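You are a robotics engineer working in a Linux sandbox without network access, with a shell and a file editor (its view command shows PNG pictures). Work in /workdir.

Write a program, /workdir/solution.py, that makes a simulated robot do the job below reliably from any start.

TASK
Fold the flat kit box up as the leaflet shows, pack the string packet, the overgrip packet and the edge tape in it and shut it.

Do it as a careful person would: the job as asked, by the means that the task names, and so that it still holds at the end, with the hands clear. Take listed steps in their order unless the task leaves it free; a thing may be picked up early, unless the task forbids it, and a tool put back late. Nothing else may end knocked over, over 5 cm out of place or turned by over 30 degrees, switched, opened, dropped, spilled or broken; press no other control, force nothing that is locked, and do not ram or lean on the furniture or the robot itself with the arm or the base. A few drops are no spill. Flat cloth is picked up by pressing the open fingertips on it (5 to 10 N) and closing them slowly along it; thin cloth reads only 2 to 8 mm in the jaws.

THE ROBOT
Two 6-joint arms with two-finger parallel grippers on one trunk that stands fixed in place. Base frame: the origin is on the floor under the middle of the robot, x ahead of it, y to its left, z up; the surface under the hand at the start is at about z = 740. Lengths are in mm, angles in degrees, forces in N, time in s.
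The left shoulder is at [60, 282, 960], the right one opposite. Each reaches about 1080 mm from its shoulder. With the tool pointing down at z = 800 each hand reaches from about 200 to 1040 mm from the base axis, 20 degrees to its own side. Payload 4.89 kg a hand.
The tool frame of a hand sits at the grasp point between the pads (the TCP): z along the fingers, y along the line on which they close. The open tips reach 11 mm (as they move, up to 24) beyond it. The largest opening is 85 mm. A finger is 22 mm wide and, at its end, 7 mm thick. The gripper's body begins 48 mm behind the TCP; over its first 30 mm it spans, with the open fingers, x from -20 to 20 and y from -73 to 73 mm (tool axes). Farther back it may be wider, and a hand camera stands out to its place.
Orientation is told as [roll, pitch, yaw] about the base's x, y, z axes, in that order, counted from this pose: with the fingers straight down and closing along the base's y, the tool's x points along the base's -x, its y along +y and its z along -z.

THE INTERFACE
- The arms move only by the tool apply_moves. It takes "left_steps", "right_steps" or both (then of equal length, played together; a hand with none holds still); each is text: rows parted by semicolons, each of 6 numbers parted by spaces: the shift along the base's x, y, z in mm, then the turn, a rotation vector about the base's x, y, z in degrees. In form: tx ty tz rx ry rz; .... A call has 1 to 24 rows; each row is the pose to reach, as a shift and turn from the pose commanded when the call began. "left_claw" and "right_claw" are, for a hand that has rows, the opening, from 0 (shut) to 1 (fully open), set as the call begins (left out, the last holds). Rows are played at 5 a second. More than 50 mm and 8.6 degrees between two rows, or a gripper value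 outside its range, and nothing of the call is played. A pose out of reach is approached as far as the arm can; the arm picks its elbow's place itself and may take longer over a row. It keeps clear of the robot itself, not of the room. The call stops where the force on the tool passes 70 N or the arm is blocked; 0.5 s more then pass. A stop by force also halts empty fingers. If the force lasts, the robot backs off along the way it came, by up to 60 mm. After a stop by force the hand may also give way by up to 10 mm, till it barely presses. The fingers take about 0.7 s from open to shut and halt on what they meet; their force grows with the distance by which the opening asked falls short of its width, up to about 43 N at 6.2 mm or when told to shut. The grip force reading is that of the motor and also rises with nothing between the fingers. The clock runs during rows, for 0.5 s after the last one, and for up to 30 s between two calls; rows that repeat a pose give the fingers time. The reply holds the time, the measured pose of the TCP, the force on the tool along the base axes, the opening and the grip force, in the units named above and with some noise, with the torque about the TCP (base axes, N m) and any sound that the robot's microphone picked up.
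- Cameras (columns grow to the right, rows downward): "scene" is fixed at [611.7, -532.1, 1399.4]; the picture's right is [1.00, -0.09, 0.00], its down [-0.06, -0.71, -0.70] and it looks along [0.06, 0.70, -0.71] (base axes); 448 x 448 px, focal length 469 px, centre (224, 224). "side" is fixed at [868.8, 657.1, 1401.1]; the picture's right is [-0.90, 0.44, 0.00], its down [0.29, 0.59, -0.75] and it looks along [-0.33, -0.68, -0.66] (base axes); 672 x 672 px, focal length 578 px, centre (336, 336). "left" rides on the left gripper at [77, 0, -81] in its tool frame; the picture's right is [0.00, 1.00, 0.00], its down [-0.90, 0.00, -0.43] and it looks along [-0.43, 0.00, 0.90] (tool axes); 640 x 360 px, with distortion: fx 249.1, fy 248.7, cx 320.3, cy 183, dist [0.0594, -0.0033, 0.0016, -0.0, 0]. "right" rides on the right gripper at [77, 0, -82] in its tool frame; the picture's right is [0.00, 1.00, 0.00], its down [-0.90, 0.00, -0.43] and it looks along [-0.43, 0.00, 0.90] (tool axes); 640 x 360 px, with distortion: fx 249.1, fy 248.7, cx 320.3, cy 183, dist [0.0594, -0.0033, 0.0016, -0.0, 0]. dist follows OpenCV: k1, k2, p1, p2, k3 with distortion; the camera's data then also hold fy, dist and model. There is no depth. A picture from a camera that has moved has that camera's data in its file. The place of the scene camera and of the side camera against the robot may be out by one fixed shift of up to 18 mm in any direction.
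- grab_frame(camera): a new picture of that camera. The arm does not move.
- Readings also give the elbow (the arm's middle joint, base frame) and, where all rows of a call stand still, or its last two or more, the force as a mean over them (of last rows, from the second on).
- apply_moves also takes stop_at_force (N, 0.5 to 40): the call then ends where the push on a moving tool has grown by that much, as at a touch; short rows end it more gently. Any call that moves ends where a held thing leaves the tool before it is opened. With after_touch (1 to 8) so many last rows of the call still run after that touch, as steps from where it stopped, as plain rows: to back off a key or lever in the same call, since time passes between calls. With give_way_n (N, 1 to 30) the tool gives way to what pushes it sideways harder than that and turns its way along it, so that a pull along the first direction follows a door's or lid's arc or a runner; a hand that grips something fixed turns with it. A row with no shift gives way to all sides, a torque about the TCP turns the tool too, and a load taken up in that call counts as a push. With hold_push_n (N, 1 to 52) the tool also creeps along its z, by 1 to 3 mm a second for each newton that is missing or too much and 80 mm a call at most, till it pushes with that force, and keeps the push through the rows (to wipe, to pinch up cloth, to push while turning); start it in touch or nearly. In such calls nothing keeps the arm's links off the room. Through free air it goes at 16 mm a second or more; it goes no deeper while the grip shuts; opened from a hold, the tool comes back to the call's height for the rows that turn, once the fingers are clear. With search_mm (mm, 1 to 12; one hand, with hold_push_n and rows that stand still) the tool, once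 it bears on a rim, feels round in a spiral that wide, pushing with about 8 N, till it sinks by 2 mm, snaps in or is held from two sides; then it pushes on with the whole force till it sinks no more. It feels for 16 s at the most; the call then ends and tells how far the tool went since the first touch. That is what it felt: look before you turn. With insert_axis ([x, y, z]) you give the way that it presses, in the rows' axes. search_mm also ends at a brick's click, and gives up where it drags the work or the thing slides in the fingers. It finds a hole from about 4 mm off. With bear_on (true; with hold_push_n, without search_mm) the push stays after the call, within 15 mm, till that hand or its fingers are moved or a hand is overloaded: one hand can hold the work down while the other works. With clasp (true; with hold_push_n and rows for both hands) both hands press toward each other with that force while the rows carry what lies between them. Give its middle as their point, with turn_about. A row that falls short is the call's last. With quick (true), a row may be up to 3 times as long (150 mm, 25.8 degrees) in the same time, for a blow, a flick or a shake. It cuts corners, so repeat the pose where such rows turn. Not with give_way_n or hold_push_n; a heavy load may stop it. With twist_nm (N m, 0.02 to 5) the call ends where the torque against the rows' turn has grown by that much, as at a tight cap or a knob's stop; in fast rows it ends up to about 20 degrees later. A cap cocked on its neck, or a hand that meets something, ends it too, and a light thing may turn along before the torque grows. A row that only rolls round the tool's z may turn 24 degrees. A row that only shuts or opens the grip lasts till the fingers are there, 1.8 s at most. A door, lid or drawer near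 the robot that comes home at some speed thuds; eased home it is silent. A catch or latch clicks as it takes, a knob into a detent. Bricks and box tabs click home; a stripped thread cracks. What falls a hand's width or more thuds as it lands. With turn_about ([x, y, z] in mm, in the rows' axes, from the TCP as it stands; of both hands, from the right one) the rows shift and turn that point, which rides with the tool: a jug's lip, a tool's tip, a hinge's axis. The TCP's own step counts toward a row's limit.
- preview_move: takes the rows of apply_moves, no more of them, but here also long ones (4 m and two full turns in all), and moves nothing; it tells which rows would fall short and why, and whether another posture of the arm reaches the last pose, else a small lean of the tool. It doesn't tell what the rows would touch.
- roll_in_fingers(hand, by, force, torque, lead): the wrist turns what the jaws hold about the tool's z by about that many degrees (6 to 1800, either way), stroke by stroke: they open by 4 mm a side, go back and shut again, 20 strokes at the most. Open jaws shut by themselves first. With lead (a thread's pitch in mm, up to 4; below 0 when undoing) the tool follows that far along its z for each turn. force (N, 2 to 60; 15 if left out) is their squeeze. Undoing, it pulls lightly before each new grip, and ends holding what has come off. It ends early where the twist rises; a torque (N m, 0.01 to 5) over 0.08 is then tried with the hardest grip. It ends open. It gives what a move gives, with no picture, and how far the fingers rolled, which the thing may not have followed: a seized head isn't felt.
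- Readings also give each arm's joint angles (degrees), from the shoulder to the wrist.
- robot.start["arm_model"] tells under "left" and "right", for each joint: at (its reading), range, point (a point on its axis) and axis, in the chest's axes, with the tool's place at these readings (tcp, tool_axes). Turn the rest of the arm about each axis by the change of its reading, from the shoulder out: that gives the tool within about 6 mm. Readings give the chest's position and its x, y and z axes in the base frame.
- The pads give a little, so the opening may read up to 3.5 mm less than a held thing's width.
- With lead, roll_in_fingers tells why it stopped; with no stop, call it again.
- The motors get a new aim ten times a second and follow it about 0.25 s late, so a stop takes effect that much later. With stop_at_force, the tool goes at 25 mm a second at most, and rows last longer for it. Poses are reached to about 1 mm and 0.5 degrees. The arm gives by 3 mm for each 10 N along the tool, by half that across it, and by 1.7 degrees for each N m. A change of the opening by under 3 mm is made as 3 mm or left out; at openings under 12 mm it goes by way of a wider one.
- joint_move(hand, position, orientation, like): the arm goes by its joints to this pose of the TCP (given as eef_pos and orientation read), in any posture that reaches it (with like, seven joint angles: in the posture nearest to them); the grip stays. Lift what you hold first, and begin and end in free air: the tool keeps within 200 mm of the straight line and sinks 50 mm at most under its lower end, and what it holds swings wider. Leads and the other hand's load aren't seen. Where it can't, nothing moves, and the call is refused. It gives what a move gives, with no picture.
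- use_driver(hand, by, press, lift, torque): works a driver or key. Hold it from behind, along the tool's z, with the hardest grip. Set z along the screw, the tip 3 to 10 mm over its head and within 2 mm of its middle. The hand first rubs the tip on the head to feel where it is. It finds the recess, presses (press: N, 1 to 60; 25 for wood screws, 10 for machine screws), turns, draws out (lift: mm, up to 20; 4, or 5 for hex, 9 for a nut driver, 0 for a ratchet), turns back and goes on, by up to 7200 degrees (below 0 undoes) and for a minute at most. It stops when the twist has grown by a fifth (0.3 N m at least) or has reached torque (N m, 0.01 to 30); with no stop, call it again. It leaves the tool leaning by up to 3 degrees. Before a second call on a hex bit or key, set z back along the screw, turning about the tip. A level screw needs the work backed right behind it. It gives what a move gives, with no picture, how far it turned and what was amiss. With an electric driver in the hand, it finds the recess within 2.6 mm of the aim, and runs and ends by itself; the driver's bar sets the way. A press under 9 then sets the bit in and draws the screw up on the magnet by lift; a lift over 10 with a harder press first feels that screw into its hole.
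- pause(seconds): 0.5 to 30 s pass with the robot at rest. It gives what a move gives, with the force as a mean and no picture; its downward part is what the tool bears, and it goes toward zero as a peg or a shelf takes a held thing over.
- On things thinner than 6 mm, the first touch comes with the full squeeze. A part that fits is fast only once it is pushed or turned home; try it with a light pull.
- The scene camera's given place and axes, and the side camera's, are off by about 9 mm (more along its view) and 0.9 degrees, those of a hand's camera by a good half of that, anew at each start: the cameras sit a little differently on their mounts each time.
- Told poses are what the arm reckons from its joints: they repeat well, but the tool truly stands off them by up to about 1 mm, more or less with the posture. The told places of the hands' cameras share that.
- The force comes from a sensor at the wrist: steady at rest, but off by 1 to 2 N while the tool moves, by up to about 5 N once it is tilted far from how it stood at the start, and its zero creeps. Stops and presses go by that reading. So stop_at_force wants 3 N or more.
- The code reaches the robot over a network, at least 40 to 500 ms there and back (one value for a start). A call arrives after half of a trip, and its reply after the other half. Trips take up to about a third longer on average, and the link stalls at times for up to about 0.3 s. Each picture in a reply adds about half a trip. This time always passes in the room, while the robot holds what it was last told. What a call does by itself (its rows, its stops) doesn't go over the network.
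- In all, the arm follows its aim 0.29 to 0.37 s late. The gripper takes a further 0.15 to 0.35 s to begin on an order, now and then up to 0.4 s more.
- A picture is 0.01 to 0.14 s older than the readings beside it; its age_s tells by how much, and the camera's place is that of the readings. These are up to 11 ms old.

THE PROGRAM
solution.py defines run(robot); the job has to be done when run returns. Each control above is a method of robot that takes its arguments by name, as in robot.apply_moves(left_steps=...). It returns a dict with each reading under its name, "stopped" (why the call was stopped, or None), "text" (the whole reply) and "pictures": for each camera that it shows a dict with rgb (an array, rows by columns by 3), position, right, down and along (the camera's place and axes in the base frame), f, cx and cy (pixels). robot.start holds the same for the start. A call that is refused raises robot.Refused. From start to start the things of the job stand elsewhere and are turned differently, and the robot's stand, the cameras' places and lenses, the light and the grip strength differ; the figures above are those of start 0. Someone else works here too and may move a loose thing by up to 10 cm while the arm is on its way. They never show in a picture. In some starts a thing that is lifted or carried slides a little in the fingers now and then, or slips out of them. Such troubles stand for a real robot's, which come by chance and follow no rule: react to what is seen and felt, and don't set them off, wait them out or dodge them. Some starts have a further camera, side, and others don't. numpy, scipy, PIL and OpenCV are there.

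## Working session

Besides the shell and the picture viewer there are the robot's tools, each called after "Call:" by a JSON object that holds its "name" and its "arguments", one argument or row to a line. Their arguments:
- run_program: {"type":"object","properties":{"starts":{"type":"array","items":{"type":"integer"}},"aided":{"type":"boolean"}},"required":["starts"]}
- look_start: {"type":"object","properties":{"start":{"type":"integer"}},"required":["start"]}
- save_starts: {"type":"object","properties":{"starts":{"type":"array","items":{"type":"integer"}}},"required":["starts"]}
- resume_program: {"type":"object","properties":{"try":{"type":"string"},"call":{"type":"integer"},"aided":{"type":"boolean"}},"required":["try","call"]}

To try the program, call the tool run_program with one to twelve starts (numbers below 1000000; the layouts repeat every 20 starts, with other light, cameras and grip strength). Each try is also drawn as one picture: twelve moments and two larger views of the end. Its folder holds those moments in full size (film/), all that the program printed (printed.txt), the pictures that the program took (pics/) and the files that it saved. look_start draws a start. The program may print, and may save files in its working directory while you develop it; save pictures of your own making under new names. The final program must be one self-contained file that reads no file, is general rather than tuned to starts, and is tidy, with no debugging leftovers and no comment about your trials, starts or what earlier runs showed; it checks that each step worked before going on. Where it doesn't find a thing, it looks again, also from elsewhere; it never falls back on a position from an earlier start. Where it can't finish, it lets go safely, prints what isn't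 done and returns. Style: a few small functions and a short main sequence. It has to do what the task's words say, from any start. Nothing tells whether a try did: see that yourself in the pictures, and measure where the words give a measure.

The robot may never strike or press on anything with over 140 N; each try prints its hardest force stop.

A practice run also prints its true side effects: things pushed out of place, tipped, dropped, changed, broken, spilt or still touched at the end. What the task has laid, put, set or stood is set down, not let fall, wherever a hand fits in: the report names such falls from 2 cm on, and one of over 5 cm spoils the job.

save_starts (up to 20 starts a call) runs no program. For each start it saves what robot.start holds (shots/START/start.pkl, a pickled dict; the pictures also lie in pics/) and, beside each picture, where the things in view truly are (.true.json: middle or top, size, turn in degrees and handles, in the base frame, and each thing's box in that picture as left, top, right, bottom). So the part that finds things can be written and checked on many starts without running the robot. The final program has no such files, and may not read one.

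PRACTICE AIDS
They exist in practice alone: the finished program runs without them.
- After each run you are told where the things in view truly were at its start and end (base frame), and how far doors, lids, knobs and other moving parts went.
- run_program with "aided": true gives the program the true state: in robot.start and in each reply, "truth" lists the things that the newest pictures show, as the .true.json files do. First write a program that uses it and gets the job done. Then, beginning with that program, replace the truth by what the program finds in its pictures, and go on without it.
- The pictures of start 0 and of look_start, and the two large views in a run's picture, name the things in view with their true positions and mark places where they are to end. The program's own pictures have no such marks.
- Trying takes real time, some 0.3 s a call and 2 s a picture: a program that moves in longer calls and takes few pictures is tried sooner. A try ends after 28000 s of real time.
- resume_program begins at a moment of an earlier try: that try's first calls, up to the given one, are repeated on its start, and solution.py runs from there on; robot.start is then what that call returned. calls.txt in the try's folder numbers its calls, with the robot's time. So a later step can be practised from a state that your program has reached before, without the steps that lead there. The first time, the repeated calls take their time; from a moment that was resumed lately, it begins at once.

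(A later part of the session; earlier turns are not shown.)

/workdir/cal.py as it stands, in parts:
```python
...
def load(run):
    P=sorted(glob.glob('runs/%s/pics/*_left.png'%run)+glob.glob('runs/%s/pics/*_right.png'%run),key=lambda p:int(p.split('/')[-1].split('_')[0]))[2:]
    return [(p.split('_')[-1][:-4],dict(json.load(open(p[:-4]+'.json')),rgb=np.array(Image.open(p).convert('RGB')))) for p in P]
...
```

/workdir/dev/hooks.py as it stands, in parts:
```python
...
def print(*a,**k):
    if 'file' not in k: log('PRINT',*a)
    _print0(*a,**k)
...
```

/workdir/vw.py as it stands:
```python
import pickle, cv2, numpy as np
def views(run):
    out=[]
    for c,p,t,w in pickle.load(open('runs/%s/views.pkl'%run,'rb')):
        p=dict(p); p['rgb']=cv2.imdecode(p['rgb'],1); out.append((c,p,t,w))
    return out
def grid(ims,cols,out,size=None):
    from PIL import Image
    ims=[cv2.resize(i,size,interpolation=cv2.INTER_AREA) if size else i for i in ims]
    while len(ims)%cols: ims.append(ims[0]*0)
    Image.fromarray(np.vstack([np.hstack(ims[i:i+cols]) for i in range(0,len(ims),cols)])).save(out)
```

```bash
cd /workdir && cat ends.py && python3 ends.py 045
```

```text
import sys,glob,cv2,numpy as np
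from PIL import Image
from vw import grid
ims=[]
for r in sorted(glob.glob('runs/%s_*'%sys.argv[1]),key=lambda r:int(r.split('start')[1])):
    P=sorted(glob.glob(r+'/pics/*_left.png')+glob.glob(r+'/pics/*_right.png'),key=lambda p:int(p.split('/')[-1].split('_')[0]))
    for p in (P[-4],P[-1]):
        im=np.array(Image.open(p).convert('RGB'))[20:300,100:540].copy(); cv2.putText(im,r.split('start')[1],(5,25),0,0.9,(0,255,0),2); ims.append(im)
grid(ims,6,'/tmp/g.png',(308,196))
```

View /tmp/g.png

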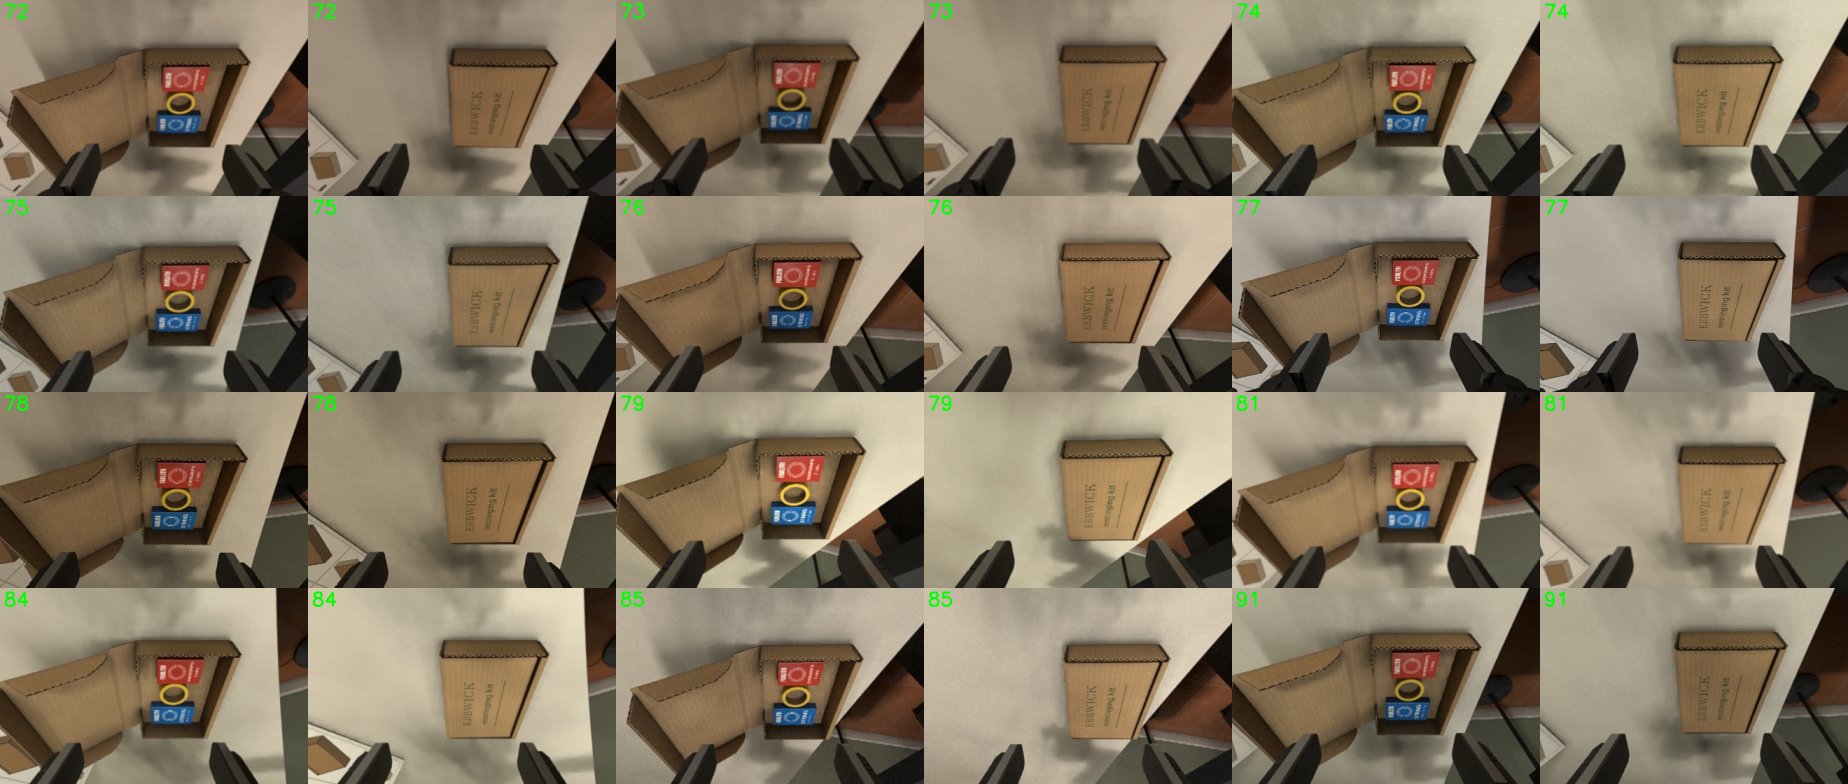

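```bash
cd /workdir && head -3 runs/045_start79/calls.txt | cut -c1-200; ls runs/045_start79/pics/*.png | sed 's/.*\///' | tail -32 | tr '\n' ' '; echo; grep -n "grab_frame" runs/045_start79/calls.txt | tail -26 | cut -c1-80; for r in runs/045_*; do echo -n "$(basename $r) clicks: $(grep -c click $r/calls.txt); "; done
```

```text
1 2.8 s apply_moves
2 2.9 s grab_frame
3 3.2 s grab_frame
264_left.png 287_left.png 288_right.png 290_left.png 314_left.png 315_right.png 317_left.png 318_right.png 321_left.png 327_right.png 334_left.png 335_right.png 337_left.png 338_right.png 340_left.png 341_right.png 344_right.png 351_left.png 357_left.png 358_right.png 361_right.png 370_left.png 371_right.png 374_right.png 380_left.png 387_left.png 388_right.png 390_left.png 391_right.png 393_left.png 417_left.png 418_right.png 
271:271 543.3 s grab_frame
272:272 543.5 s grab_frame
275:275 549.8 s grab_frame
281:281 563.1 s grab_frame
287:287 576.1 s grab_frame
288:288 576.3 s grab_frame
290:290 581.2 s grab_frame
291:291 581.4 s grab_frame
293:293 583.6 s grab_frame
294:294 583.9 s grab_frame
297:297 588.9 s grab_frame
303:303 601.7 s grab_frame
309:309 614.5 s grab_frame
310:310 614.8 s grab_frame
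313:313 619.5 s grab_frame
321:321 634.8 s grab_frame
322:322 635.1 s grab_frame
325:325 639.5 s grab_frame
331:331 652.3 s grab_frame
337:337 664.0 s grab_frame
338:338 664.2 s grab_frame
340:340 666.2 s grab_frame
341:341 666.5 s grab_frame
343:343 670.5 s grab_frame
366:366 712.8 s grab_frame
367:367 713.0 s grab_frame
045_start72 clicks: 0; 045_start73 clicks: 0; 045_start74 clicks: 0; 045_start75 clicks: 0; 045_start76 clicks: 0; 045_start77 clicks: 0; 045_start78 clicks: 0; 045_start79 clicks: 0; 045_start81 clicks: 0; 045_start84 clicks: 0; 045_start85 clicks: 0; 045_start91 clicks: 0; 
```

```bash
cd /workdir && python3 - <<'EOF'
import numpy as np,cv2
from PIL import Image
from vw import grid
ims=[]
for n in ('358_right','361_right','371_right','374_right'):
    im=np.array(Image.open('runs/045_start79/pics/%s.png'%n).convert('RGB')).copy(); cv2.putText(im,n,(5,25),0,0.8,(0,255,0),2); ims.append(im)
grid(ims,2,'/tmp/g.png',(640,360))
EOF
python3 - <<'EOF'
import json
for n in ('358_right','361_right','371_right','374_right'):
    print(n,json.load(open('/workdir/runs/045_start79/pics/%s.json'%n))['position'])
EOF
```

```text
358_right [648.9, -191.4, 990.1]
361_right [699.3, -321.3, 936.2]
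371_right [651.3, -193.3, 989.6]
374_right [629.7, -331.1, 936.0]
```

View /tmp/g.png

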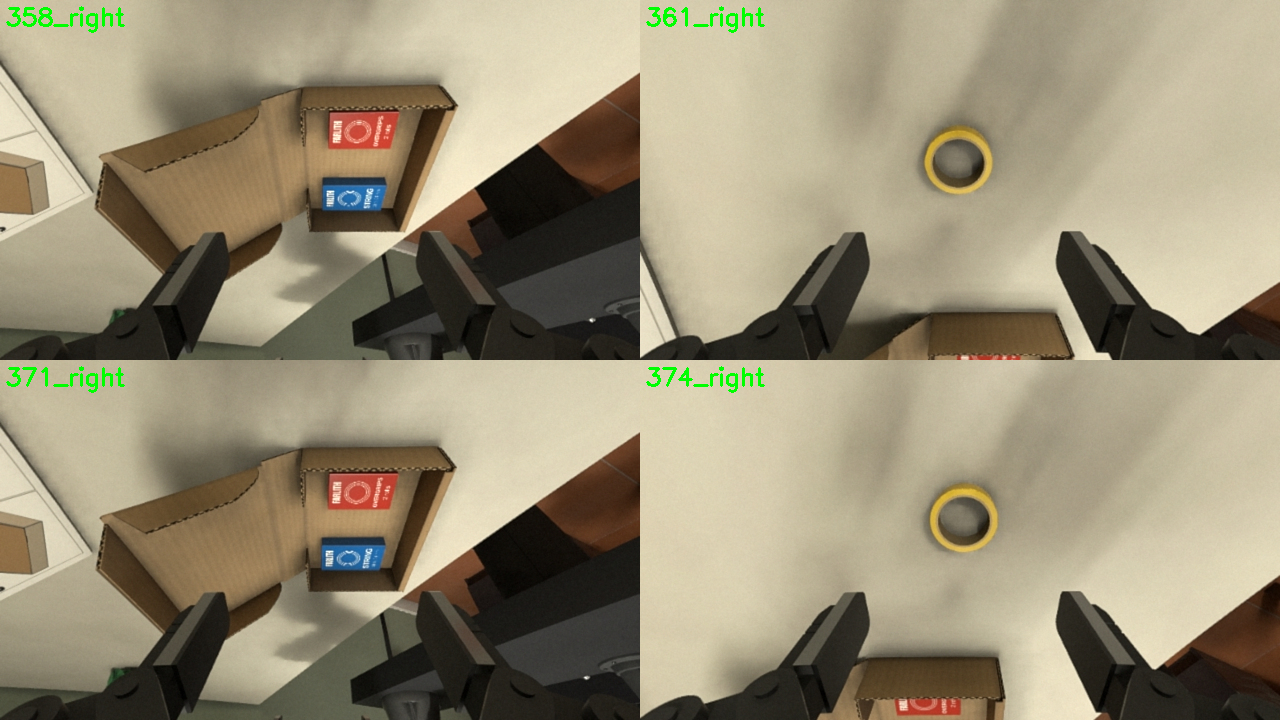

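```bash
cd /workdir; cat src_045/a_motion.py src_045/b_vision.py src_045/c_steps.py src_045/d_job.py | cmp - solution.py && echo same
```

```text
same
```

Call:
{"name": "run_program", "arguments": {
  "starts": [100,102,103,106,107,108,109,110,1011,2005,3013,4019]
}}

```text
start 100: the program ran to its end; ended at 672 s after 343 calls; force stops 0; side effects: none; picture: runs/046_start100/film.png
truly, at the start (base frame, mm): flat kit box middle [560.0, 107.0, 741.0], turned -99.0 degrees; string packet middle [609.0, 364.0, 748.0], turned -127.0 degrees; flat kit box inside top [562.0, 107.0, 743.0], turned -99.0 degrees; overgrip packet middle [600.0, -195.0, 749.0], turned -121.0 degrees; edge tape middle [686.0, -179.0, 749.0], turned -91.0 degrees; flat kit box right side middle [541.0, -9.0, 741.0], turned to 0.0 degrees (shut 90.0, open 0.0); flat kit box right back ear middle [630.0, -24.0, 741.0], turned to 0.0 degrees (shut 90.0, open 0.0); flat kit box right front ear middle [450.0, 6.0, 741.0], turned to -0.0 degrees (shut 90.0, open 0.0); flat kit box right lid wing middle [719.0, -29.0, 741.0], turned to 0.0 degrees (shut 90.0, open 0.0); flat kit box left side middle [580.0, 224.0, 741.0], turned to 0.0 degrees (shut 90.0, open 0.0); flat kit box left back ear middle [669.0, 209.0, 741.0], turned to 0.0 degrees (shut 90.0, open 0.0); flat kit box back wall middle [650.0, 92.0, 741.0], turned to -0.0 degrees (shut 90.0, open 0.0); flat kit box front wall middle [471.0, 122.0, 741.0], turned to -0.0 degrees (shut 90.0, open 0.0); flat kit box wall top middle [446.0, 126.0, 741.0], turned to -0.0 degrees (shut 90.0, open 0.0); flat kit box left front ear middle [488.0, 239.0, 741.0], turned to -0.0 degrees (shut 90.0, open 0.0);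 flat kit box left lid wing middle [755.0, 185.0, 741.0], turned to 0.0 degrees (shut 90.0, open 0.0)
truly, at the end (base frame, mm): flat kit box middle [516.0, 115.0, 741.0], turned -99.0 degrees; flat kit box inside top [518.0, 115.0, 743.0], turned -99.0 degrees; overgrip packet middle [514.0, 58.0, 752.0], turned -99.0 degrees; edge tape middle [523.0, 110.0, 752.0], turned -90.0 degrees; flat kit box left lid wing middle [535.0, 204.0, 769.0], turned to 93.2 degrees (shut 90.0, open 0.0); flat kit box right lid wing middle [506.0, 24.0, 769.0], turned to 93.1 degrees (shut 90.0, open 0.0); flat kit box right back ear middle [569.0, 33.0, 763.0], turned to 89.3 degrees (shut 90.0, open 0.0); flat kit box left side middle [532.0, 210.0, 763.0], turned to 89.4 degrees (shut 90.0, open 0.0); flat kit box right side middle [500.0, 19.0, 763.0], turned to 89.4 degrees (shut 90.0, open 0.0); flat kit box lid middle [523.0, 114.0, 785.0], turned to 92.8 degrees (shut 90.0, open 0.0); flat kit box back wall middle [585.0, 104.0, 763.0], turned to 87.0 degrees (shut 90.0, open 0.0); flat kit box right front ear middle [440.0, 57.0, 763.0], turned to 89.5 degrees (shut 90.0, open 0.0); flat kit box left front ear middle [462.0, 194.0, 763.0], turned to 89.5 degrees (shut 90.0, open 0.0); flat kit box wall top middle [451.0, 126.0, 785.0], turned to 83.2 degrees (shut 90.0, open 0.0); flat kit box lid flap middle [459.0, 124.0, 768.0], turned to 86.6 degrees (shut 90.0, open 0.0); flat kit box inner wall middle [455.0, 125.0, 764.0], turned to 95.8 degrees (shut 90.0, open 0.0)
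truly, parts that move: flat kit box right side turns from 90 (shut) to 0 (open) degrees: 0 at the start, 0 to 144.5 on the way, 89.4 at the end; flat kit box right back ear turns from 90 (shut) to 0 (open) degrees: 0 at the start, -22.2 to 168.8 on the way, 89.3 at the end; flat kit box right front ear turns from 90 (shut) to 0 (open) degrees: -0 at the start, -22.2 to 168.6 on the way, 89.5 at the end; flat kit box right lid wing turns from 90 (shut) to 0 (open) degrees: 0 at the start, 0 to 172 on the way, 93.1 at the end; flat kit box left side turns from 90 (shut) to 0 (open) degrees: 0 at the start, 0 to 145.4 on the way, 89.4 at the end; flat kit box left back ear turns from 90 (shut) to 0 (open) degrees: 0 at the start, -24.5 to 168.3 on the way, 89.3 at the end; flat kit box back wall turns from 90 (shut) to 0 (open) degrees: -0 at the start, -0.3 to 87 on the way, 87 at the end; flat kit box front wall turns from 90 (shut) to 0 (open) degrees: -0 at the start, -0.2 to 90.7 on the way, 89.3 at the end
The box is folded, packed and shut.

start 102: the program ran to its end; ended at 656 s after 343 calls; force stops 0; side effects: none; picture: runs/046_start102/film.png
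truly, at the start (base frame, mm): flat kit box middle [549.0, 42.0, 741.0], turned -101.0 degrees; string packet middle [505.0, 298.0, 748.0], turned -93.0 degrees; flat kit box inside top [551.0, 41.0, 743.0], turned -101.0 degrees; overgrip packet middle [500.0, -230.0, 749.0], turned -94.0 degrees; edge tape middle [667.0, -241.0, 749.0], turned -110.0 degrees; flat kit box left side middle [571.0, 158.0, 741.0], turned to 0.0 degrees (shut 90.0, open 0.0); flat kit box left front ear middle [480.0, 175.0, 741.0], turned to -0.0 degrees (shut 90.0, open 0.0); flat kit box left back ear middle [659.0, 141.0, 741.0], turned to 0.0 degrees (shut 90.0, open 0.0); flat kit box front wall middle [460.0, 58.0, 741.0], turned to -0.0 degrees (shut 90.0, open 0.0); flat kit box right back ear middle [616.0, -91.0, 741.0], turned to 0.0 degrees (shut 90.0, open 0.0); flat kit box right lid wing middle [705.0, -98.0, 741.0], turned to 0.0 degrees (shut 90.0, open 0.0); flat kit box wall top middle [435.0, 63.0, 741.0], turned to -0.0 degrees (shut 90.0, open 0.0); flat kit box inner wall middle [411.0, 67.0, 741.0], turned to 0.0 degrees (shut 90.0, open 0.0); flat kit box back wall middle [638.0, 25.0, 741.0], turned to -0.0 degrees (shut 90.0, open 0.0); flat kit box right side middle [527.0, -75.0, 741.0], turned to 0.0 degrees (shut 90.0, open 0.0); flat kit box left lid wing middle [745.0, 115.0, 741.0], turned to 0.0 degrees (shut 90.0, open 0.0)
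truly, at the end (base frame, mm): flat kit box middle [509.0, 49.0, 741.0], turned -100.0 degrees; string packet middle [525.0, 101.0, 751.0], turned -100.0 degrees; flat kit box inside top [511.0, 48.0, 743.0], turned -100.0 degrees; overgrip packet middle [505.0, -7.0, 752.0], turned -100.0 degrees; edge tape middle [516.0, 45.0, 752.0], turned -111.0 degrees; flat kit box right lid wing middle [497.0, -42.0, 769.0], turned to 93.4 degrees (shut 90.0, open 0.0); flat kit box left lid wing middle [530.0, 137.0, 769.0], turned to 93.4 degrees (shut 90.0, open 0.0); flat kit box right back ear middle [561.0, -34.0, 763.0], turned to 89.3 degrees (shut 90.0, open 0.0); flat kit box left back ear middle [587.0, 108.0, 763.0], turned to 89.3 degrees (shut 90.0, open 0.0); flat kit box right side middle [492.0, -47.0, 763.0], turned to 89.4 degrees (shut 90.0, open 0.0); flat kit box left side middle [527.0, 144.0, 763.0], turned to 89.4 degrees (shut 90.0, open 0.0); flat kit box lid middle [516.0, 47.0, 785.0], turned to 92.6 degrees (shut 90.0, open 0.0); flat kit box back wall middle [578.0, 36.0, 763.0], turned to 87.0 degrees (shut 90.0, open 0.0); flat kit box left front ear middle [457.0, 129.0, 763.0], turned to 89.5 degrees (shut 90.0, open 0.0); flat kit box right front ear middle [432.0, -8.0, 763.0], turned to 89.5 degrees (shut 90.0, open 0.0); flat kit box wall top middle [444.0, 61.0, 785.0], turned to 88.3 degrees (shut 90.0, open 0.0)
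truly, parts that move: flat kit box left side turns from 90 (shut) to 0 (open) degrees: 0 at the start, 0 to 144.9 on the way, 89.4 at the end; flat kit box left front ear turns from 90 (shut) to 0 (open) degrees: -0 at the start, -23.3 to 168.6 on the way, 89.5 at the end; flat kit box left back ear turns from 90 (shut) to 0 (open) degrees: 0 at the start, -23.2 to 168.4 on the way, 89.3 at the end; flat kit box front wall turns from 90 (shut) to 0 (open) degrees: -0 at the start, -0.2 to 90.7 on the way, 89.3 at the end; flat kit box right back ear turns from 90 (shut) to 0 (open) degrees: 0 at the start, -26.1 to 169.8 on the way, 89.3 at the end; flat kit box right lid wing turns from 90 (shut) to 0 (open) degrees: 0 at the start, 0 to 172 on the way, 93.4 at the end; flat kit box wall top turns from 90 (shut) to 0 (open) degrees: -0 at the start, -0 to 90 on the way, 88.3 at the end; flat kit box inner wall turns from 90 (shut) to 0 (open) degrees: 0 at the start, 0 to 123.1 on the way, 90.8 at the end
The box is folded, packed and shut.

start 103: the program ran to its end; ended at 644 s after 343 calls; force stops 0; side effects: none; picture: runs/046_start103/film.png
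truly, at the start (base frame, mm): flat kit box middle [561.0, 51.0, 741.0], turned -70.0 degrees; string packet middle [593.0, 305.0, 748.0], turned -76.0 degrees; flat kit box inside top [562.0, 51.0, 743.0], turned -70.0 degrees; overgrip packet middle [566.0, -245.0, 749.0], turned -94.0 degrees; edge tape middle [727.0, -230.0, 749.0], turned -94.0 degrees; flat kit box left lid wing middle [693.0, 213.0, 741.0], turned to 0.0 degrees (shut 90.0, open 0.0); flat kit box left back ear middle [606.0, 192.0, 741.0], turned to 0.0 degrees (shut 90.0, open 0.0); flat kit box right front ear middle [513.0, -92.0, 741.0], turned to -0.0 degrees (shut 90.0, open 0.0); flat kit box lid flap middle [803.0, 137.0, 741.0], turned to 0.0 degrees (shut 90.0, open 0.0); flat kit box lid middle [727.0, 110.0, 741.0], turned to 0.0 degrees (shut 90.0, open 0.0); flat kit box right side middle [600.0, -61.0, 741.0], turned to 0.0 degrees (shut 90.0, open 0.0); flat kit box left side middle [521.0, 162.0, 741.0], turned to 0.0 degrees (shut 90.0, open 0.0); flat kit box back wall middle [646.0, 81.0, 741.0], turned to -0.0 degrees (shut 90.0, open 0.0); flat kit box right back ear middle [685.0, -30.0, 741.0], turned to 0.0 degrees (shut 90.0, open 0.0); flat kit box wall top middle [452.0, 12.0, 741.0], turned to -0.0 degrees (shut 90.0, open 0.0); flat kit box inner wall middle [429.0, 3.0, 741.0], turned to 0.0 degrees (shut 90.0, open 0.0)
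truly, at the end (base frame, mm): flat kit box middle [517.0, 37.0, 741.0], turned -71.0 degrees; string packet middle [506.0, 89.0, 751.0], turned -71.0 degrees; flat kit box inside top [519.0, 37.0, 743.0], turned -71.0 degrees; overgrip packet middle [541.0, -13.0, 752.0], turned -71.0 degrees; edge tape middle [525.0, 35.0, 752.0], turned -93.0 degrees; flat kit box left lid wing middle [491.0, 124.0, 769.0], turned to 92.9 degrees (shut 90.0, open 0.0); flat kit box right lid wing middle [552.0, -48.0, 769.0], turned to 92.6 degrees (shut 90.0, open 0.0); flat kit box left back ear middle [556.0, 127.0, 763.0], turned to 89.3 degrees (shut 90.0, open 0.0); flat kit box right back ear middle [604.0, -10.0, 763.0], turned to 89.3 degrees (shut 90.0, open 0.0); flat kit box left side middle [486.0, 128.0, 763.0], turned to 89.4 degrees (shut 90.0, open 0.0); flat kit box right side middle [549.0, -54.0, 763.0], turned to 89.4 degrees (shut 90.0, open 0.0); flat kit box lid middle [524.0, 39.0, 785.0], turned to 92.3 degrees (shut 90.0, open 0.0); flat kit box back wall middle [584.0, 60.0, 763.0], turned to 87.0 degrees (shut 90.0, open 0.0); flat kit box left front ear middle [432.0, 81.0, 763.0], turned to 89.5 degrees (shut 90.0, open 0.0); flat kit box right front ear middle [478.0, -51.0, 763.0], turned to 89.5 degrees (shut 90.0, open 0.0); flat kit box wall top middle [455.0, 15.0, 785.0], turned to 88.2 degrees (shut 90.0, open 0.0)
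truly, parts that move: flat kit box left lid wing turns from 90 (shut) to 0 (open) degrees: 0 at the start, 0 to 172 on the way, 92.9 at the end; flat kit box left back ear turns from 90 (shut) to 0 (open) degrees: 0 at the start, -24.7 to 167.7 on the way, 89.3 at the end; flat kit box right front ear turns from 90 (shut) to 0 (open) degrees: -0 at the start, -23 to 165.7 on the way, 89.5 at the end; flat kit box lid flap turns from 90 (shut) to 0 (open) degrees: 0 at the start, 0 to 128.5 on the way, 87 at the end; flat kit box lid turns from 90 (shut) to 0 (open) degrees: 0 at the start, -0.1 to 92.7 on the way, 92.3 at the end; flat kit box right side turns from 90 (shut) to 0 (open) degrees: 0 at the start, 0 to 144.9 on the way, 89.4 at the end; flat kit box left side turns from 90 (shut) to 0 (open) degrees: 0 at the start, 0 to 145.5 on the way, 89.4 at the end; flat kit box back wall turns from 90 (shut) to 0 (open) degrees: -0 at the start, -0.3 to 87 on the way, 87 at the end
The box is folded, packed and shut.

start 106: the program ran to its end; ended at 752 s after 364 calls; force stops 0; side effects: none; picture: runs/046_start106/film.png
truly, at the start (base frame, mm): flat kit box middle [579.0, -44.0, 741.0], turned -56.0 degrees; string packet middle [603.0, 250.0, 748.0], turned -91.0 degrees; flat kit box inside top [580.0, -43.0, 743.0], turned -56.0 degrees; overgrip packet middle [587.0, -313.0, 749.0], turned -103.0 degrees; edge tape middle [724.0, -345.0, 749.0], turned -86.0 degrees; flat kit box left back ear middle [588.0, 105.0, 741.0], turned to 0.0 degrees (shut 90.0, open 0.0); flat kit box left side middle [513.0, 54.0, 741.0], turned to 0.0 degrees (shut 90.0, open 0.0); flat kit box back wall middle [654.0, 7.0, 741.0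], turned to -0.0 degrees (shut 90.0, open 0.0); flat kit box left lid wing middle [667.0, 146.0, 741.0], turned to 0.0 degrees (shut 90.0, open 0.0); flat kit box left front ear middle [436.0, 2.0, 741.0], turned to -0.0 degrees (shut 90.0, open 0.0); flat kit box lid middle [725.0, 55.0, 741.0], turned to 0.0 degrees (shut 90.0, open 0.0); flat kit box front wall middle [504.0, -94.0, 741.0], turned to -0.0 degrees (shut 90.0, open 0.0); flat kit box wall top middle [483.0, -108.0, 741.0], turned to -0.0 degrees (shut 90.0, open 0.0); flat kit box inner wall middle [463.0, -122.0, 741.0], turned to 0.0 degrees (shut 90.0, open 0.0); flat kit box lid flap middle [792.0, 100.0, 741.0], turned to 0.0 degrees (shut 90.0, open 0.0); flat kit box right back ear middle [720.0, -91.0, 741.0], turned to 0.0 degrees (shut 90.0, open 0.0)
truly, at the end (base frame, mm): flat kit box middle [545.0, -66.0, 741.0], turned -56.0 degrees; string packet middle [519.0, -19.0, 751.0], turned -56.0 degrees; flat kit box inside top [546.0, -65.0, 743.0], turned -56.0 degrees; overgrip packet middle [581.0, -109.0, 752.0], turned -56.0 degrees; edge tape middle [552.0, -65.0, 752.0], turned -86.0 degrees; flat kit box right lid wing middle [600.0, -139.0, 767.0], turned to 93.7 degrees (shut 90.0, open 0.0); flat kit box left lid wing middle [497.0, 11.0, 767.0], turned to 94.0 degrees (shut 90.0, open 0.0); flat kit box right back ear middle [640.0, -89.0, 763.0], turned to 89.3 degrees (shut 90.0, open 0.0); flat kit box left back ear middle [558.0, 30.0, 763.0], turned to 89.3 degrees (shut 90.0, open 0.0); flat kit box right side middle [599.0, -146.0, 763.0], turned to 89.5 degrees (shut 90.0, open 0.0); flat kit box left side middle [490.0, 13.0, 763.0], turned to 89.5 degrees (shut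 90.0, open 0.0); flat kit box lid middle [551.0, -62.0, 783.0], turned to 94.0 degrees (shut 90.0, open 0.0); flat kit box back wall middle [603.0, -27.0, 763.0], turned to 87.1 degrees (shut 90.0, open 0.0); flat kit box right front ear middle [530.0, -161.0, 763.0], turned to 89.5 degrees (shut 90.0, open 0.0); flat kit box left front ear middle [451.0, -46.0, 763.0], turned to 89.5 degrees (shut 90.0, open 0.0); flat kit box wall top middle [490.0, -104.0, 785.0], turned to 88.0 degrees (shut 90.0, open 0.0)
truly, parts that move: flat kit box left back ear turns from 90 (shut) to 0 (open) degrees: 0 at the start, -27 to 167.8 on the way, 89.3 at the end; flat kit box left side turns from 90 (shut) to 0 (open) degrees: 0 at the start, 0 to 146.3 on the way, 89.5 at the end; flat kit box back wall turns from 90 (shut) to 0 (open) degrees: -0 at the start, -0.3 to 87.1 on the way, 87.1 at the end; flat kit box left lid wing turns from 90 (shut) to 0 (open) degrees: 0 at the start, 0 to 172 on the way, 94 at the end; flat kit box left front ear turns from 90 (shut) to 0 (open) degrees: -0 at the start, -27 to 166.9 on the way, 89.5 at the end; flat kit box lid turns from 90 (shut) to 0 (open) degrees: 0 at the start, -0.1 to 94.1 on the way, 94 at the end; flat kit box front wall turns from 90 (shut) to 0 (open) degrees: -0 at the start, -0.2 to 90.6 on the way, 89.3 at the end; flat kit box wall top turns from 90 (shut) to 0 (open) degrees: -0 at the start, -0 to 89.6 on the way, 88 at the end
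Trouble with 'pack the string packet': it slipped out of the fingers
The box is folded, packed and shut.

start 107: the program ran to its end; ended at 704 s after 347 calls; force stops 0; side effects: none; picture: runs/046_start107/film.png
truly, at the start (base frame, mm): flat kit box middle [460.0, 47.0, 741.0], turned -109.0 degrees; string packet middle [474.0, 284.0, 748.0], turned -63.0 degrees; flat kit box inside top [462.0, 47.0, 743.0], turned -109.0 degrees; overgrip packet middle [442.0, -224.0, 749.0], turned -82.0 degrees; edge tape middle [584.0, -211.0, 749.0], turned -101.0 degrees; flat kit box left side middle [500.0, 159.0, 741.0], turned to 0.0 degrees (shut 90.0, open 0.0); flat kit box left back ear middle [585.0, 129.0, 741.0], turned to 0.0 degrees (shut 90.0, open 0.0); flat kit box right lid wing middle [593.0, -114.0, 741.0], turned to 0.0 degrees (shut 90.0, open 0.0); flat kit box left front ear middle [412.0, 189.0, 741.0], turned to -0.0 degrees (shut 90.0, open 0.0); flat kit box left lid wing middle [665.0, 90.0, 741.0], turned to 0.0 degrees (shut 90.0, open 0.0); flat kit box right back ear middle [506.0, -94.0, 741.0], turned to 0.0 degrees (shut 90.0, open 0.0); flat kit box lid flap middle [703.0, -38.0, 741.0], turned to 0.0 degrees (shut 90.0, open 0.0); flat kit box back wall middle [546.0, 17.0, 741.0], turned to -0.0 degrees (shut 90.0, open 0.0); flat kit box lid middle [627.0, -11.0, 741.0], turned to 0.0 degrees (shut 90.0, open 0.0); flat kit box front wall middle [375.0, 77.0, 741.0], turned to -0.0 degrees (shut 90.0, open 0.0); flat kit box right side middle [421.0, -64.0, 741.0], turned to 0.0 degrees (shut 90.0, open 0.0)
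truly, at the end (base frame, mm): flat kit box middle [420.0, 64.0, 741.0], turned -110.0 degrees; string packet middle [444.0, 111.0, 751.0], turned -111.0 degrees; flat kit box inside top [422.0, 64.0, 743.0], turned -110.0 degrees; overgrip packet middle [406.0, 11.0, 752.0], turned -110.0 degrees; edge tape middle [426.0, 58.0, 752.0], turned -100.0 degrees; flat kit box right lid wing middle [393.0, -23.0, 768.0], turned to 93.7 degrees (shut 90.0, open 0.0); flat kit box left lid wing middle [456.0, 148.0, 768.0], turned to 93.7 degrees (shut 90.0, open 0.0); flat kit box right back ear middle [457.0, -26.0, 763.0], turned to 89.3 degrees (shut 90.0, open 0.0); flat kit box left back ear middle [507.0, 109.0, 763.0], turned to 89.3 degrees (shut 90.0, open 0.0); flat kit box right side middle [387.0, -26.0, 763.0], turned to 89.5 degrees (shut 90.0, open 0.0); flat kit box left side middle [454.0, 155.0, 763.0], turned to 89.5 degrees (shut 90.0, open 0.0); flat kit box lid middle [427.0, 62.0, 784.0], turned to 93.4 degrees (shut 90.0, open 0.0); flat kit box back wall middle [486.0, 40.0, 763.0], turned to 87.1 degrees (shut 90.0, open 0.0); flat kit box right front ear middle [334.0, 22.0, 763.0], turned to 89.5 degrees (shut 90.0, open 0.0); flat kit box left front ear middle [382.0, 152.0, 763.0], turned to 89.5 degrees (shut 90.0, open 0.0); flat kit box wall top middle [358.0, 87.0, 785.0], turned to 87.8 degrees (shut 90.0, open 0.0)
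truly, parts that move: flat kit box left side turns from 90 (shut) to 0 (open) degrees: 0 at the start, 0 to 145.2 on the way, 89.5 at the end; flat kit box left back ear turns from 90 (shut) to 0 (open) degrees: 0 at the start, -23.7 to 167.7 on the way, 89.3 at the end; flat kit box right lid wing turns from 90 (shut) to 0 (open) degrees: 0 at the start, 0 to 172 on the way, 93.7 at the end; flat kit box left front ear turns from 90 (shut) to 0 (open) degrees: -0 at the start, -23.7 to 167.5 on the way, 89.5 at the end; flat kit box left lid wing turns from 90 (shut) to 0 (open) degrees: 0 at the start, 0 to 172 on the way, 93.7 at the end; flat kit box right back ear turns from 90 (shut) to 0 (open) degrees: 0 at the start, -25.9 to 168.9 on the way, 89.3 at the end; flat kit box lid flap turns from 90 (shut) to 0 (open) degrees: 0 at the start, 0 to 126.4 on the way, 86 at the end; flat kit box back wall turns from 90 (shut) to 0 (open) degrees: -0 at the start, -0.3 to 87.1 on the way, 87.1 at the end
The box is folded, packed and shut.

start 108: the program ran to its end; ended at 703 s after 355 calls; force stops 0; side effects: none; picture: runs/046_start108/film.png
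truly, at the start (base frame, mm): flat kit box middle [584.0, 48.0, 741.0], turned -122.0 degrees; string packet middle [619.0, 302.0, 748.0], turned -58.0 degrees; flat kit box inside top [586.0, 47.0, 743.0], turned -122.0 degrees; overgrip packet middle [558.0, -191.0, 749.0], turned -107.0 degrees; edge tape middle [669.0, -249.0, 749.0], turned -119.0 degrees; flat kit box right lid wing middle [680.0, -138.0, 741.0], turned to 0.0 degrees (shut 90.0, open 0.0); flat kit box right back ear middle [599.0, -100.0, 741.0], turned to 0.0 degrees (shut 90.0, open 0.0); flat kit box lid middle [735.0, -44.0, 741.0], turned to 0.0 degrees (shut 90.0, open 0.0); flat kit box lid flap middle [804.0, -87.0, 741.0], turned to 0.0 degrees (shut 90.0, open 0.0); flat kit box right side middle [522.0, -53.0, 741.0], turned to 0.0 degrees (shut 90.0, open 0.0); flat kit box back wall middle [662.0, 0.0, 741.0], turned to -0.0 degrees (shut 90.0, open 0.0); flat kit box left front ear middle [567.0, 197.0, 741.0], turned to -0.0 degrees (shut 90.0, open 0.0); flat kit box left side middle [646.0, 149.0, 741.0], turned to 0.0 degrees (shut 90.0, open 0.0); flat kit box left back ear middle [723.0, 101.0, 741.0], turned to 0.0 degrees (shut 90.0, open 0.0); flat kit box left lid wing middle [794.0, 46.0, 741.0], turned to 0.0 degrees (shut 90.0, open 0.0); flat kit box front wall middle [507.0, 96.0, 741.0], turned to -0.0 degrees (shut 90.0, open 0.0)
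truly, at the end (base frame, mm): flat kit box middle [546.0, 71.0, 741.0], turned -122.0 degrees; string packet middle [581.0, 113.0, 751.0], turned -121.0 degrees; flat kit box inside top [548.0, 70.0, 743.0], turned -122.0 degrees; overgrip packet middle [522.0, 22.0, 752.0], turned -121.0 degrees; edge tape middle [551.0, 64.0, 752.0], turned -119.0 degrees; flat kit box right lid wing middle [502.0, -9.0, 769.0], turned to 93.3 degrees (shut 90.0, open 0.0); flat kit box left lid wing middle [598.0, 147.0, 769.0], turned to 92.9 degrees (shut 90.0, open 0.0); flat kit box right back ear middle [565.0, -25.0, 763.0], turned to 89.3 degrees (shut 90.0, open 0.0); flat kit box left side middle [597.0, 154.0, 763.0], turned to 89.4 degrees (shut 90.0, open 0.0); flat kit box right side middle [496.0, -11.0, 763.0], turned to 89.4 degrees (shut 90.0, open 0.0); flat kit box lid middle [553.0, 67.0, 785.0], turned to 92.8 degrees (shut 90.0, open 0.0); flat kit box back wall middle [606.0, 34.0, 763.0], turned to 87.0 degrees (shut 90.0, open 0.0); flat kit box left front ear middle [527.0, 165.0, 763.0], turned to 89.5 degrees (shut 90.0, open 0.0); flat kit box right front ear middle [454.0, 46.0, 763.0], turned to 89.5 degrees (shut 90.0, open 0.0); flat kit box wall top middle [490.0, 106.0, 785.0], turned to 85.9 degrees (shut 90.0, open 0.0); flat kit box lid flap middle [497.0, 101.0, 768.0], turned to 86.6 degrees (shut 90.0, open 0.0)
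truly, parts that move: flat kit box right lid wing turns from 90 (shut) to 0 (open) degrees: 0 at the start, 0 to 172 on the way, 93.3 at the end; flat kit box right back ear turns from 90 (shut) to 0 (open) degrees: 0 at the start, -19.6 to 169.4 on the way, 89.3 at the end; flat kit box lid turns from 90 (shut) to 0 (open) degrees: 0 at the start, -0.1 to 92.8 on the way, 92.8 at the end; flat kit box lid flap turns from 90 (shut) to 0 (open) degrees: 0 at the start, 0 to 127.7 on the way, 86.6 at the end; flat kit box right side turns from 90 (shut) to 0 (open) degrees: 0 at the start, 0 to 143.5 on the way, 89.4 at the end; flat kit box back wall turns from 90 (shut) to 0 (open) degrees: -0 at the start, -0.3 to 87 on the way, 87 at the end; flat kit box left front ear turns from 90 (shut) to 0 (open) degrees: -0 at the start, -20.7 to 166.4 on the way, 89.5 at the end; flat kit box left side turns from 90 (shut) to 0 (open) degrees: 0 at the start, 0 to 144 on the way, 89.4 at the end
The box is folded, packed and shut.

start 109: the program ran to its end; ended at 746 s after 336 calls; force stops 0; side effects: none; picture: runs/046_start109/film.png
truly, at the start (base frame, mm): flat kit box middle [551.0, -51.0, 741.0], turned -86.0 degrees; string packet middle [547.0, 185.0, 748.0], turned -112.0 degrees; flat kit box inside top [553.0, -50.0, 743.0], turned -86.0 degrees; overgrip packet middle [522.0, -322.0, 749.0], turned -74.0 degrees; edge tape middle [616.0, -291.0, 749.0], turned -107.0 degrees; flat kit box left side middle [542.0, 67.0, 741.0], turned to 0.0 degrees (shut 90.0, open 0.0); flat kit box left back ear middle [632.0, 74.0, 741.0], turned to 0.0 degrees (shut 90.0, open 0.0); flat kit box left front ear middle [450.0, 60.0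, 741.0], turned to -0.0 degrees (shut 90.0, open 0.0); flat kit box left lid wing middle [722.0, 71.0, 741.0], turned to 0.0 degrees (shut 90.0, open 0.0); flat kit box right front ear middle [468.0, -175.0, 741.0], turned to -0.0 degrees (shut 90.0, open 0.0); flat kit box right side middle [561.0, -168.0, 741.0], turned to 0.0 degrees (shut 90.0, open 0.0); flat kit box back wall middle [642.0, -44.0, 741.0], turned to -0.0 degrees (shut 90.0, open 0.0); flat kit box front wall middle [461.0, -58.0, 741.0], turned to -0.0 degrees (shut 90.0, open 0.0); flat kit box wall top middle [436.0, -60.0, 741.0], turned to -0.0 degrees (shut 90.0, open 0.0); flat kit box inner wall middle [412.0, -61.0, 741.0], turned to 0.0 degrees (shut 90.0, open 0.0); flat kit box right back ear middle [650.0, -161.0, 741.0], turned to 0.0 degrees (shut 90.0, open 0.0)
truly, at the end (base frame, mm): flat kit box middle [510.0, -55.0, 741.0], turned -86.0 degrees; string packet middle [513.0, -1.0, 751.0], turned -86.0 degrees; flat kit box inside top [511.0, -55.0, 743.0], turned -86.0 degrees; overgrip packet middle [520.0, -111.0, 752.0], turned -86.0 degrees; edge tape middle [517.0, -58.0, 752.0], turned -107.0 degrees; flat kit box right lid wing middle [521.0, -145.0, 769.0], turned to 95.1 degrees (shut 90.0, open 0.0); flat kit box left lid wing middle [508.0, 36.0, 769.0], turned to 94.8 degrees (shut 90.0, open 0.0); flat kit box right back ear middle [581.0, -123.0, 763.0], turned to 89.3 degrees (shut 90.0, open 0.0); flat kit box left back ear middle [571.0, 22.0, 763.0], turned to 89.3 degrees (shut 90.0, open 0.0); flat kit box right side middle [517.0, -152.0, 763.0], turned to 89.4 degrees (shut 90.0, open 0.0); flat kit box left side middle [503.0, 41.0, 763.0], turned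 to 89.4 degrees (shut 90.0, open 0.0); flat kit box lid middle [517.0, -55.0, 785.0], turned to 92.7 degrees (shut 90.0, open 0.0); flat kit box back wall middle [580.0, -50.0, 763.0], turned to 87.0 degrees (shut 90.0, open 0.0); flat kit box right front ear middle [449.0, -129.0, 763.0], turned to 89.5 degrees (shut 90.0, open 0.0); flat kit box left front ear middle [439.0, 10.0, 763.0], turned to 89.5 degrees (shut 90.0, open 0.0); flat kit box wall top middle [444.0, -60.0, 785.0], turned to 88.7 degrees (shut 90.0, open 0.0)
truly, parts that move: flat kit box left side turns from 90 (shut) to 0 (open) degrees: 0 at the start, 0 to 145.5 on the way, 89.4 at the end; flat kit box left back ear turns from 90 (shut) to 0 (open) degrees: 0 at the start, -24.8 to 168.9 on the way, 89.3 at the end; flat kit box left front ear turns from 90 (shut) to 0 (open) degrees: -0 at the start, -24.8 to 167.9 on the way, 89.5 at the end; flat kit box left lid wing turns from 90 (shut) to 0 (open) degrees: 0 at the start, 0 to 172 on the way, 94.8 at the end; flat kit box right front ear turns from 90 (shut) to 0 (open) degrees: -0 at the start, -27.8 to 170.1 on the way, 89.5 at the end; flat kit box right side turns from 90 (shut) to 0 (open) degrees: 0 at the start, 0 to 146.5 on the way, 89.4 at the end; flat kit box back wall turns from 90 (shut) to 0 (open) degrees: -0 at the start, -0.3 to 87 on the way, 87 at the end; flat kit box front wall turns from 90 (shut) to 0 (open) degrees: -0 at the start, -0.3 to 90.7 on the way, 89.3 at the end
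The box is folded, packed and shut.

start 110: the program ran to its end; ended at 691 s after 345 calls; force stops 0; side effects: none; picture: runs/046_start110/film.png
truly, at the start (base frame, mm): flat kit box middle [470.0, -58.0, 741.0], turned -116.0 degrees; string packet middle [453.0, 223.0, 748.0], turned -118.0 degrees; flat kit box inside top [472.0, -58.0, 743.0], turned -116.0 degrees; overgrip packet middle [489.0, -340.0, 749.0], turned -69.0 degrees; edge tape middle [587.0, -335.0, 749.0], turned -75.0 degrees; flat kit box left side middle [522.0, 49.0, 741.0], turned to 0.0 degrees (shut 90.0, open 0.0); flat kit box left front ear middle [438.0, 89.0, 741.0], turned to -0.0 degrees (shut 90.0, open 0.0); flat kit box left back ear middle [603.0, 9.0, 741.0], turned to 0.0 degrees (shut 90.0, open 0.0); flat kit box front wall middle [388.0, -18.0, 741.0], turned to -0.0 degrees (shut 90.0, open 0.0); flat kit box left lid wing middle [678.0, -38.0, 741.0], turned to 0.0 degrees (shut 90.0, open 0.0); flat kit box wall top middle [366.0, -7.0, 741.0], turned to -0.0 degrees (shut 90.0, open 0.0); flat kit box back wall middle [552.0, -97.0, 741.0], turned to -0.0 degrees (shut 90.0, open 0.0); flat kit box inner wall middle [344.0, 3.0, 741.0], turned to 0.0 degrees (shut 90.0, open 0.0); flat kit box right lid wing middle [584.0, -233.0, 741.0], turned to 0.0 degrees (shut 90.0, open 0.0); flat kit box right back ear middle [500.0, -203.0, 741.0], turned to 0.0 degrees (shut 90.0, open 0.0); flat kit box lid middle [629.0, -134.0, 741.0], turned to 0.0 degrees (shut 90.0, open 0.0)
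truly, at the end (base frame, mm): flat kit box middle [432.0, -41.0, 741.0], turned -116.0 degrees; string packet middle [460.0, 4.0, 751.0], turned -116.0 degrees; flat kit box inside top [433.0, -42.0, 743.0], turned -116.0 degrees; flat kit box left lid wing middle [476.0, 39.0, 768.0], turned to 94.1 degrees (shut 90.0, open 0.0); flat kit box right lid wing middle [396.0, -125.0, 768.0], turned to 93.8 degrees (shut 90.0, open 0.0); flat kit box left back ear middle [523.0, -5.0, 763.0], turned to 89.3 degrees (shut 90.0, open 0.0); flat kit box left side middle [474.0, 46.0, 763.0], turned to 89.4 degrees (shut 90.0, open 0.0); flat kit box right side middle [390.0, -128.0, 763.0], turned to 89.4 degrees (shut 90.0, open 0.0); flat kit box lid middle [438.0, -44.0, 784.0], turned to 93.1 degrees (shut 90.0, open 0.0); flat kit box back wall middle [495.0, -72.0, 763.0], turned to 87.1 degrees (shut 90.0, open 0.0); flat kit box left front ear middle [403.0, 50.0, 763.0], turned to 89.5 degrees (shut 90.0, open 0.0); flat kit box wall top middle [372.0, -12.0, 785.0], turned to 89.1 degrees (shut 90.0, open 0.0); flat kit box lid flap middle [380.0, -16.0, 767.0], turned to 86.3 degrees (shut 90.0, open 0.0); flat kit box inner wall middle [376.0, -14.0, 764.0], turned to 90.0 degrees (shut 90.0, open 0.0); flat kit box front wall middle [369.0, -11.0, 763.0], turned to 89.3 degrees (shut 90.0, open 0.0); box leaflet middle [903.0, -54.0, 873.0], turned -104.0 degrees
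truly, parts that move: flat kit box left side turns from 90 (shut) to 0 (open) degrees: 0 at the start, 0 to 146.2 on the way, 89.4 at the end; flat kit box left front ear turns from 90 (shut) to 0 (open) degrees: -0 at the start, -26.7 to 169.1 on the way, 89.5 at the end; flat kit box left back ear turns from 90 (shut) to 0 (open) degrees: 0 at the start, -26.6 to 167.5 on the way, 89.3 at the end; flat kit box front wall turns from 90 (shut) to 0 (open) degrees: -0 at the start, -0.3 to 90.7 on the way, 89.3 at the end; flat kit box left lid wing turns from 90 (shut) to 0 (open) degrees: 0 at the start, 0 to 172 on the way, 94.1 at the end; flat kit box wall top turns from 90 (shut) to 0 (open) degrees: -0 at the start, -0 to 90.2 on the way, 89.1 at the end; flat kit box back wall turns from 90 (shut) to 0 (open) degrees: -0 at the start, -0.3 to 87.1 on the way, 87.1 at the end; flat kit box inner wall turns from 90 (shut) to 0 (open) degrees: 0 at the start, 0 to 121.7 on the way, 90 at the end
The box is folded, packed and shut.

start 1011: the program ran to its end; ended at 658 s after 342 calls; force stops 0; side effects: none; picture: runs/046_start1011/film.png
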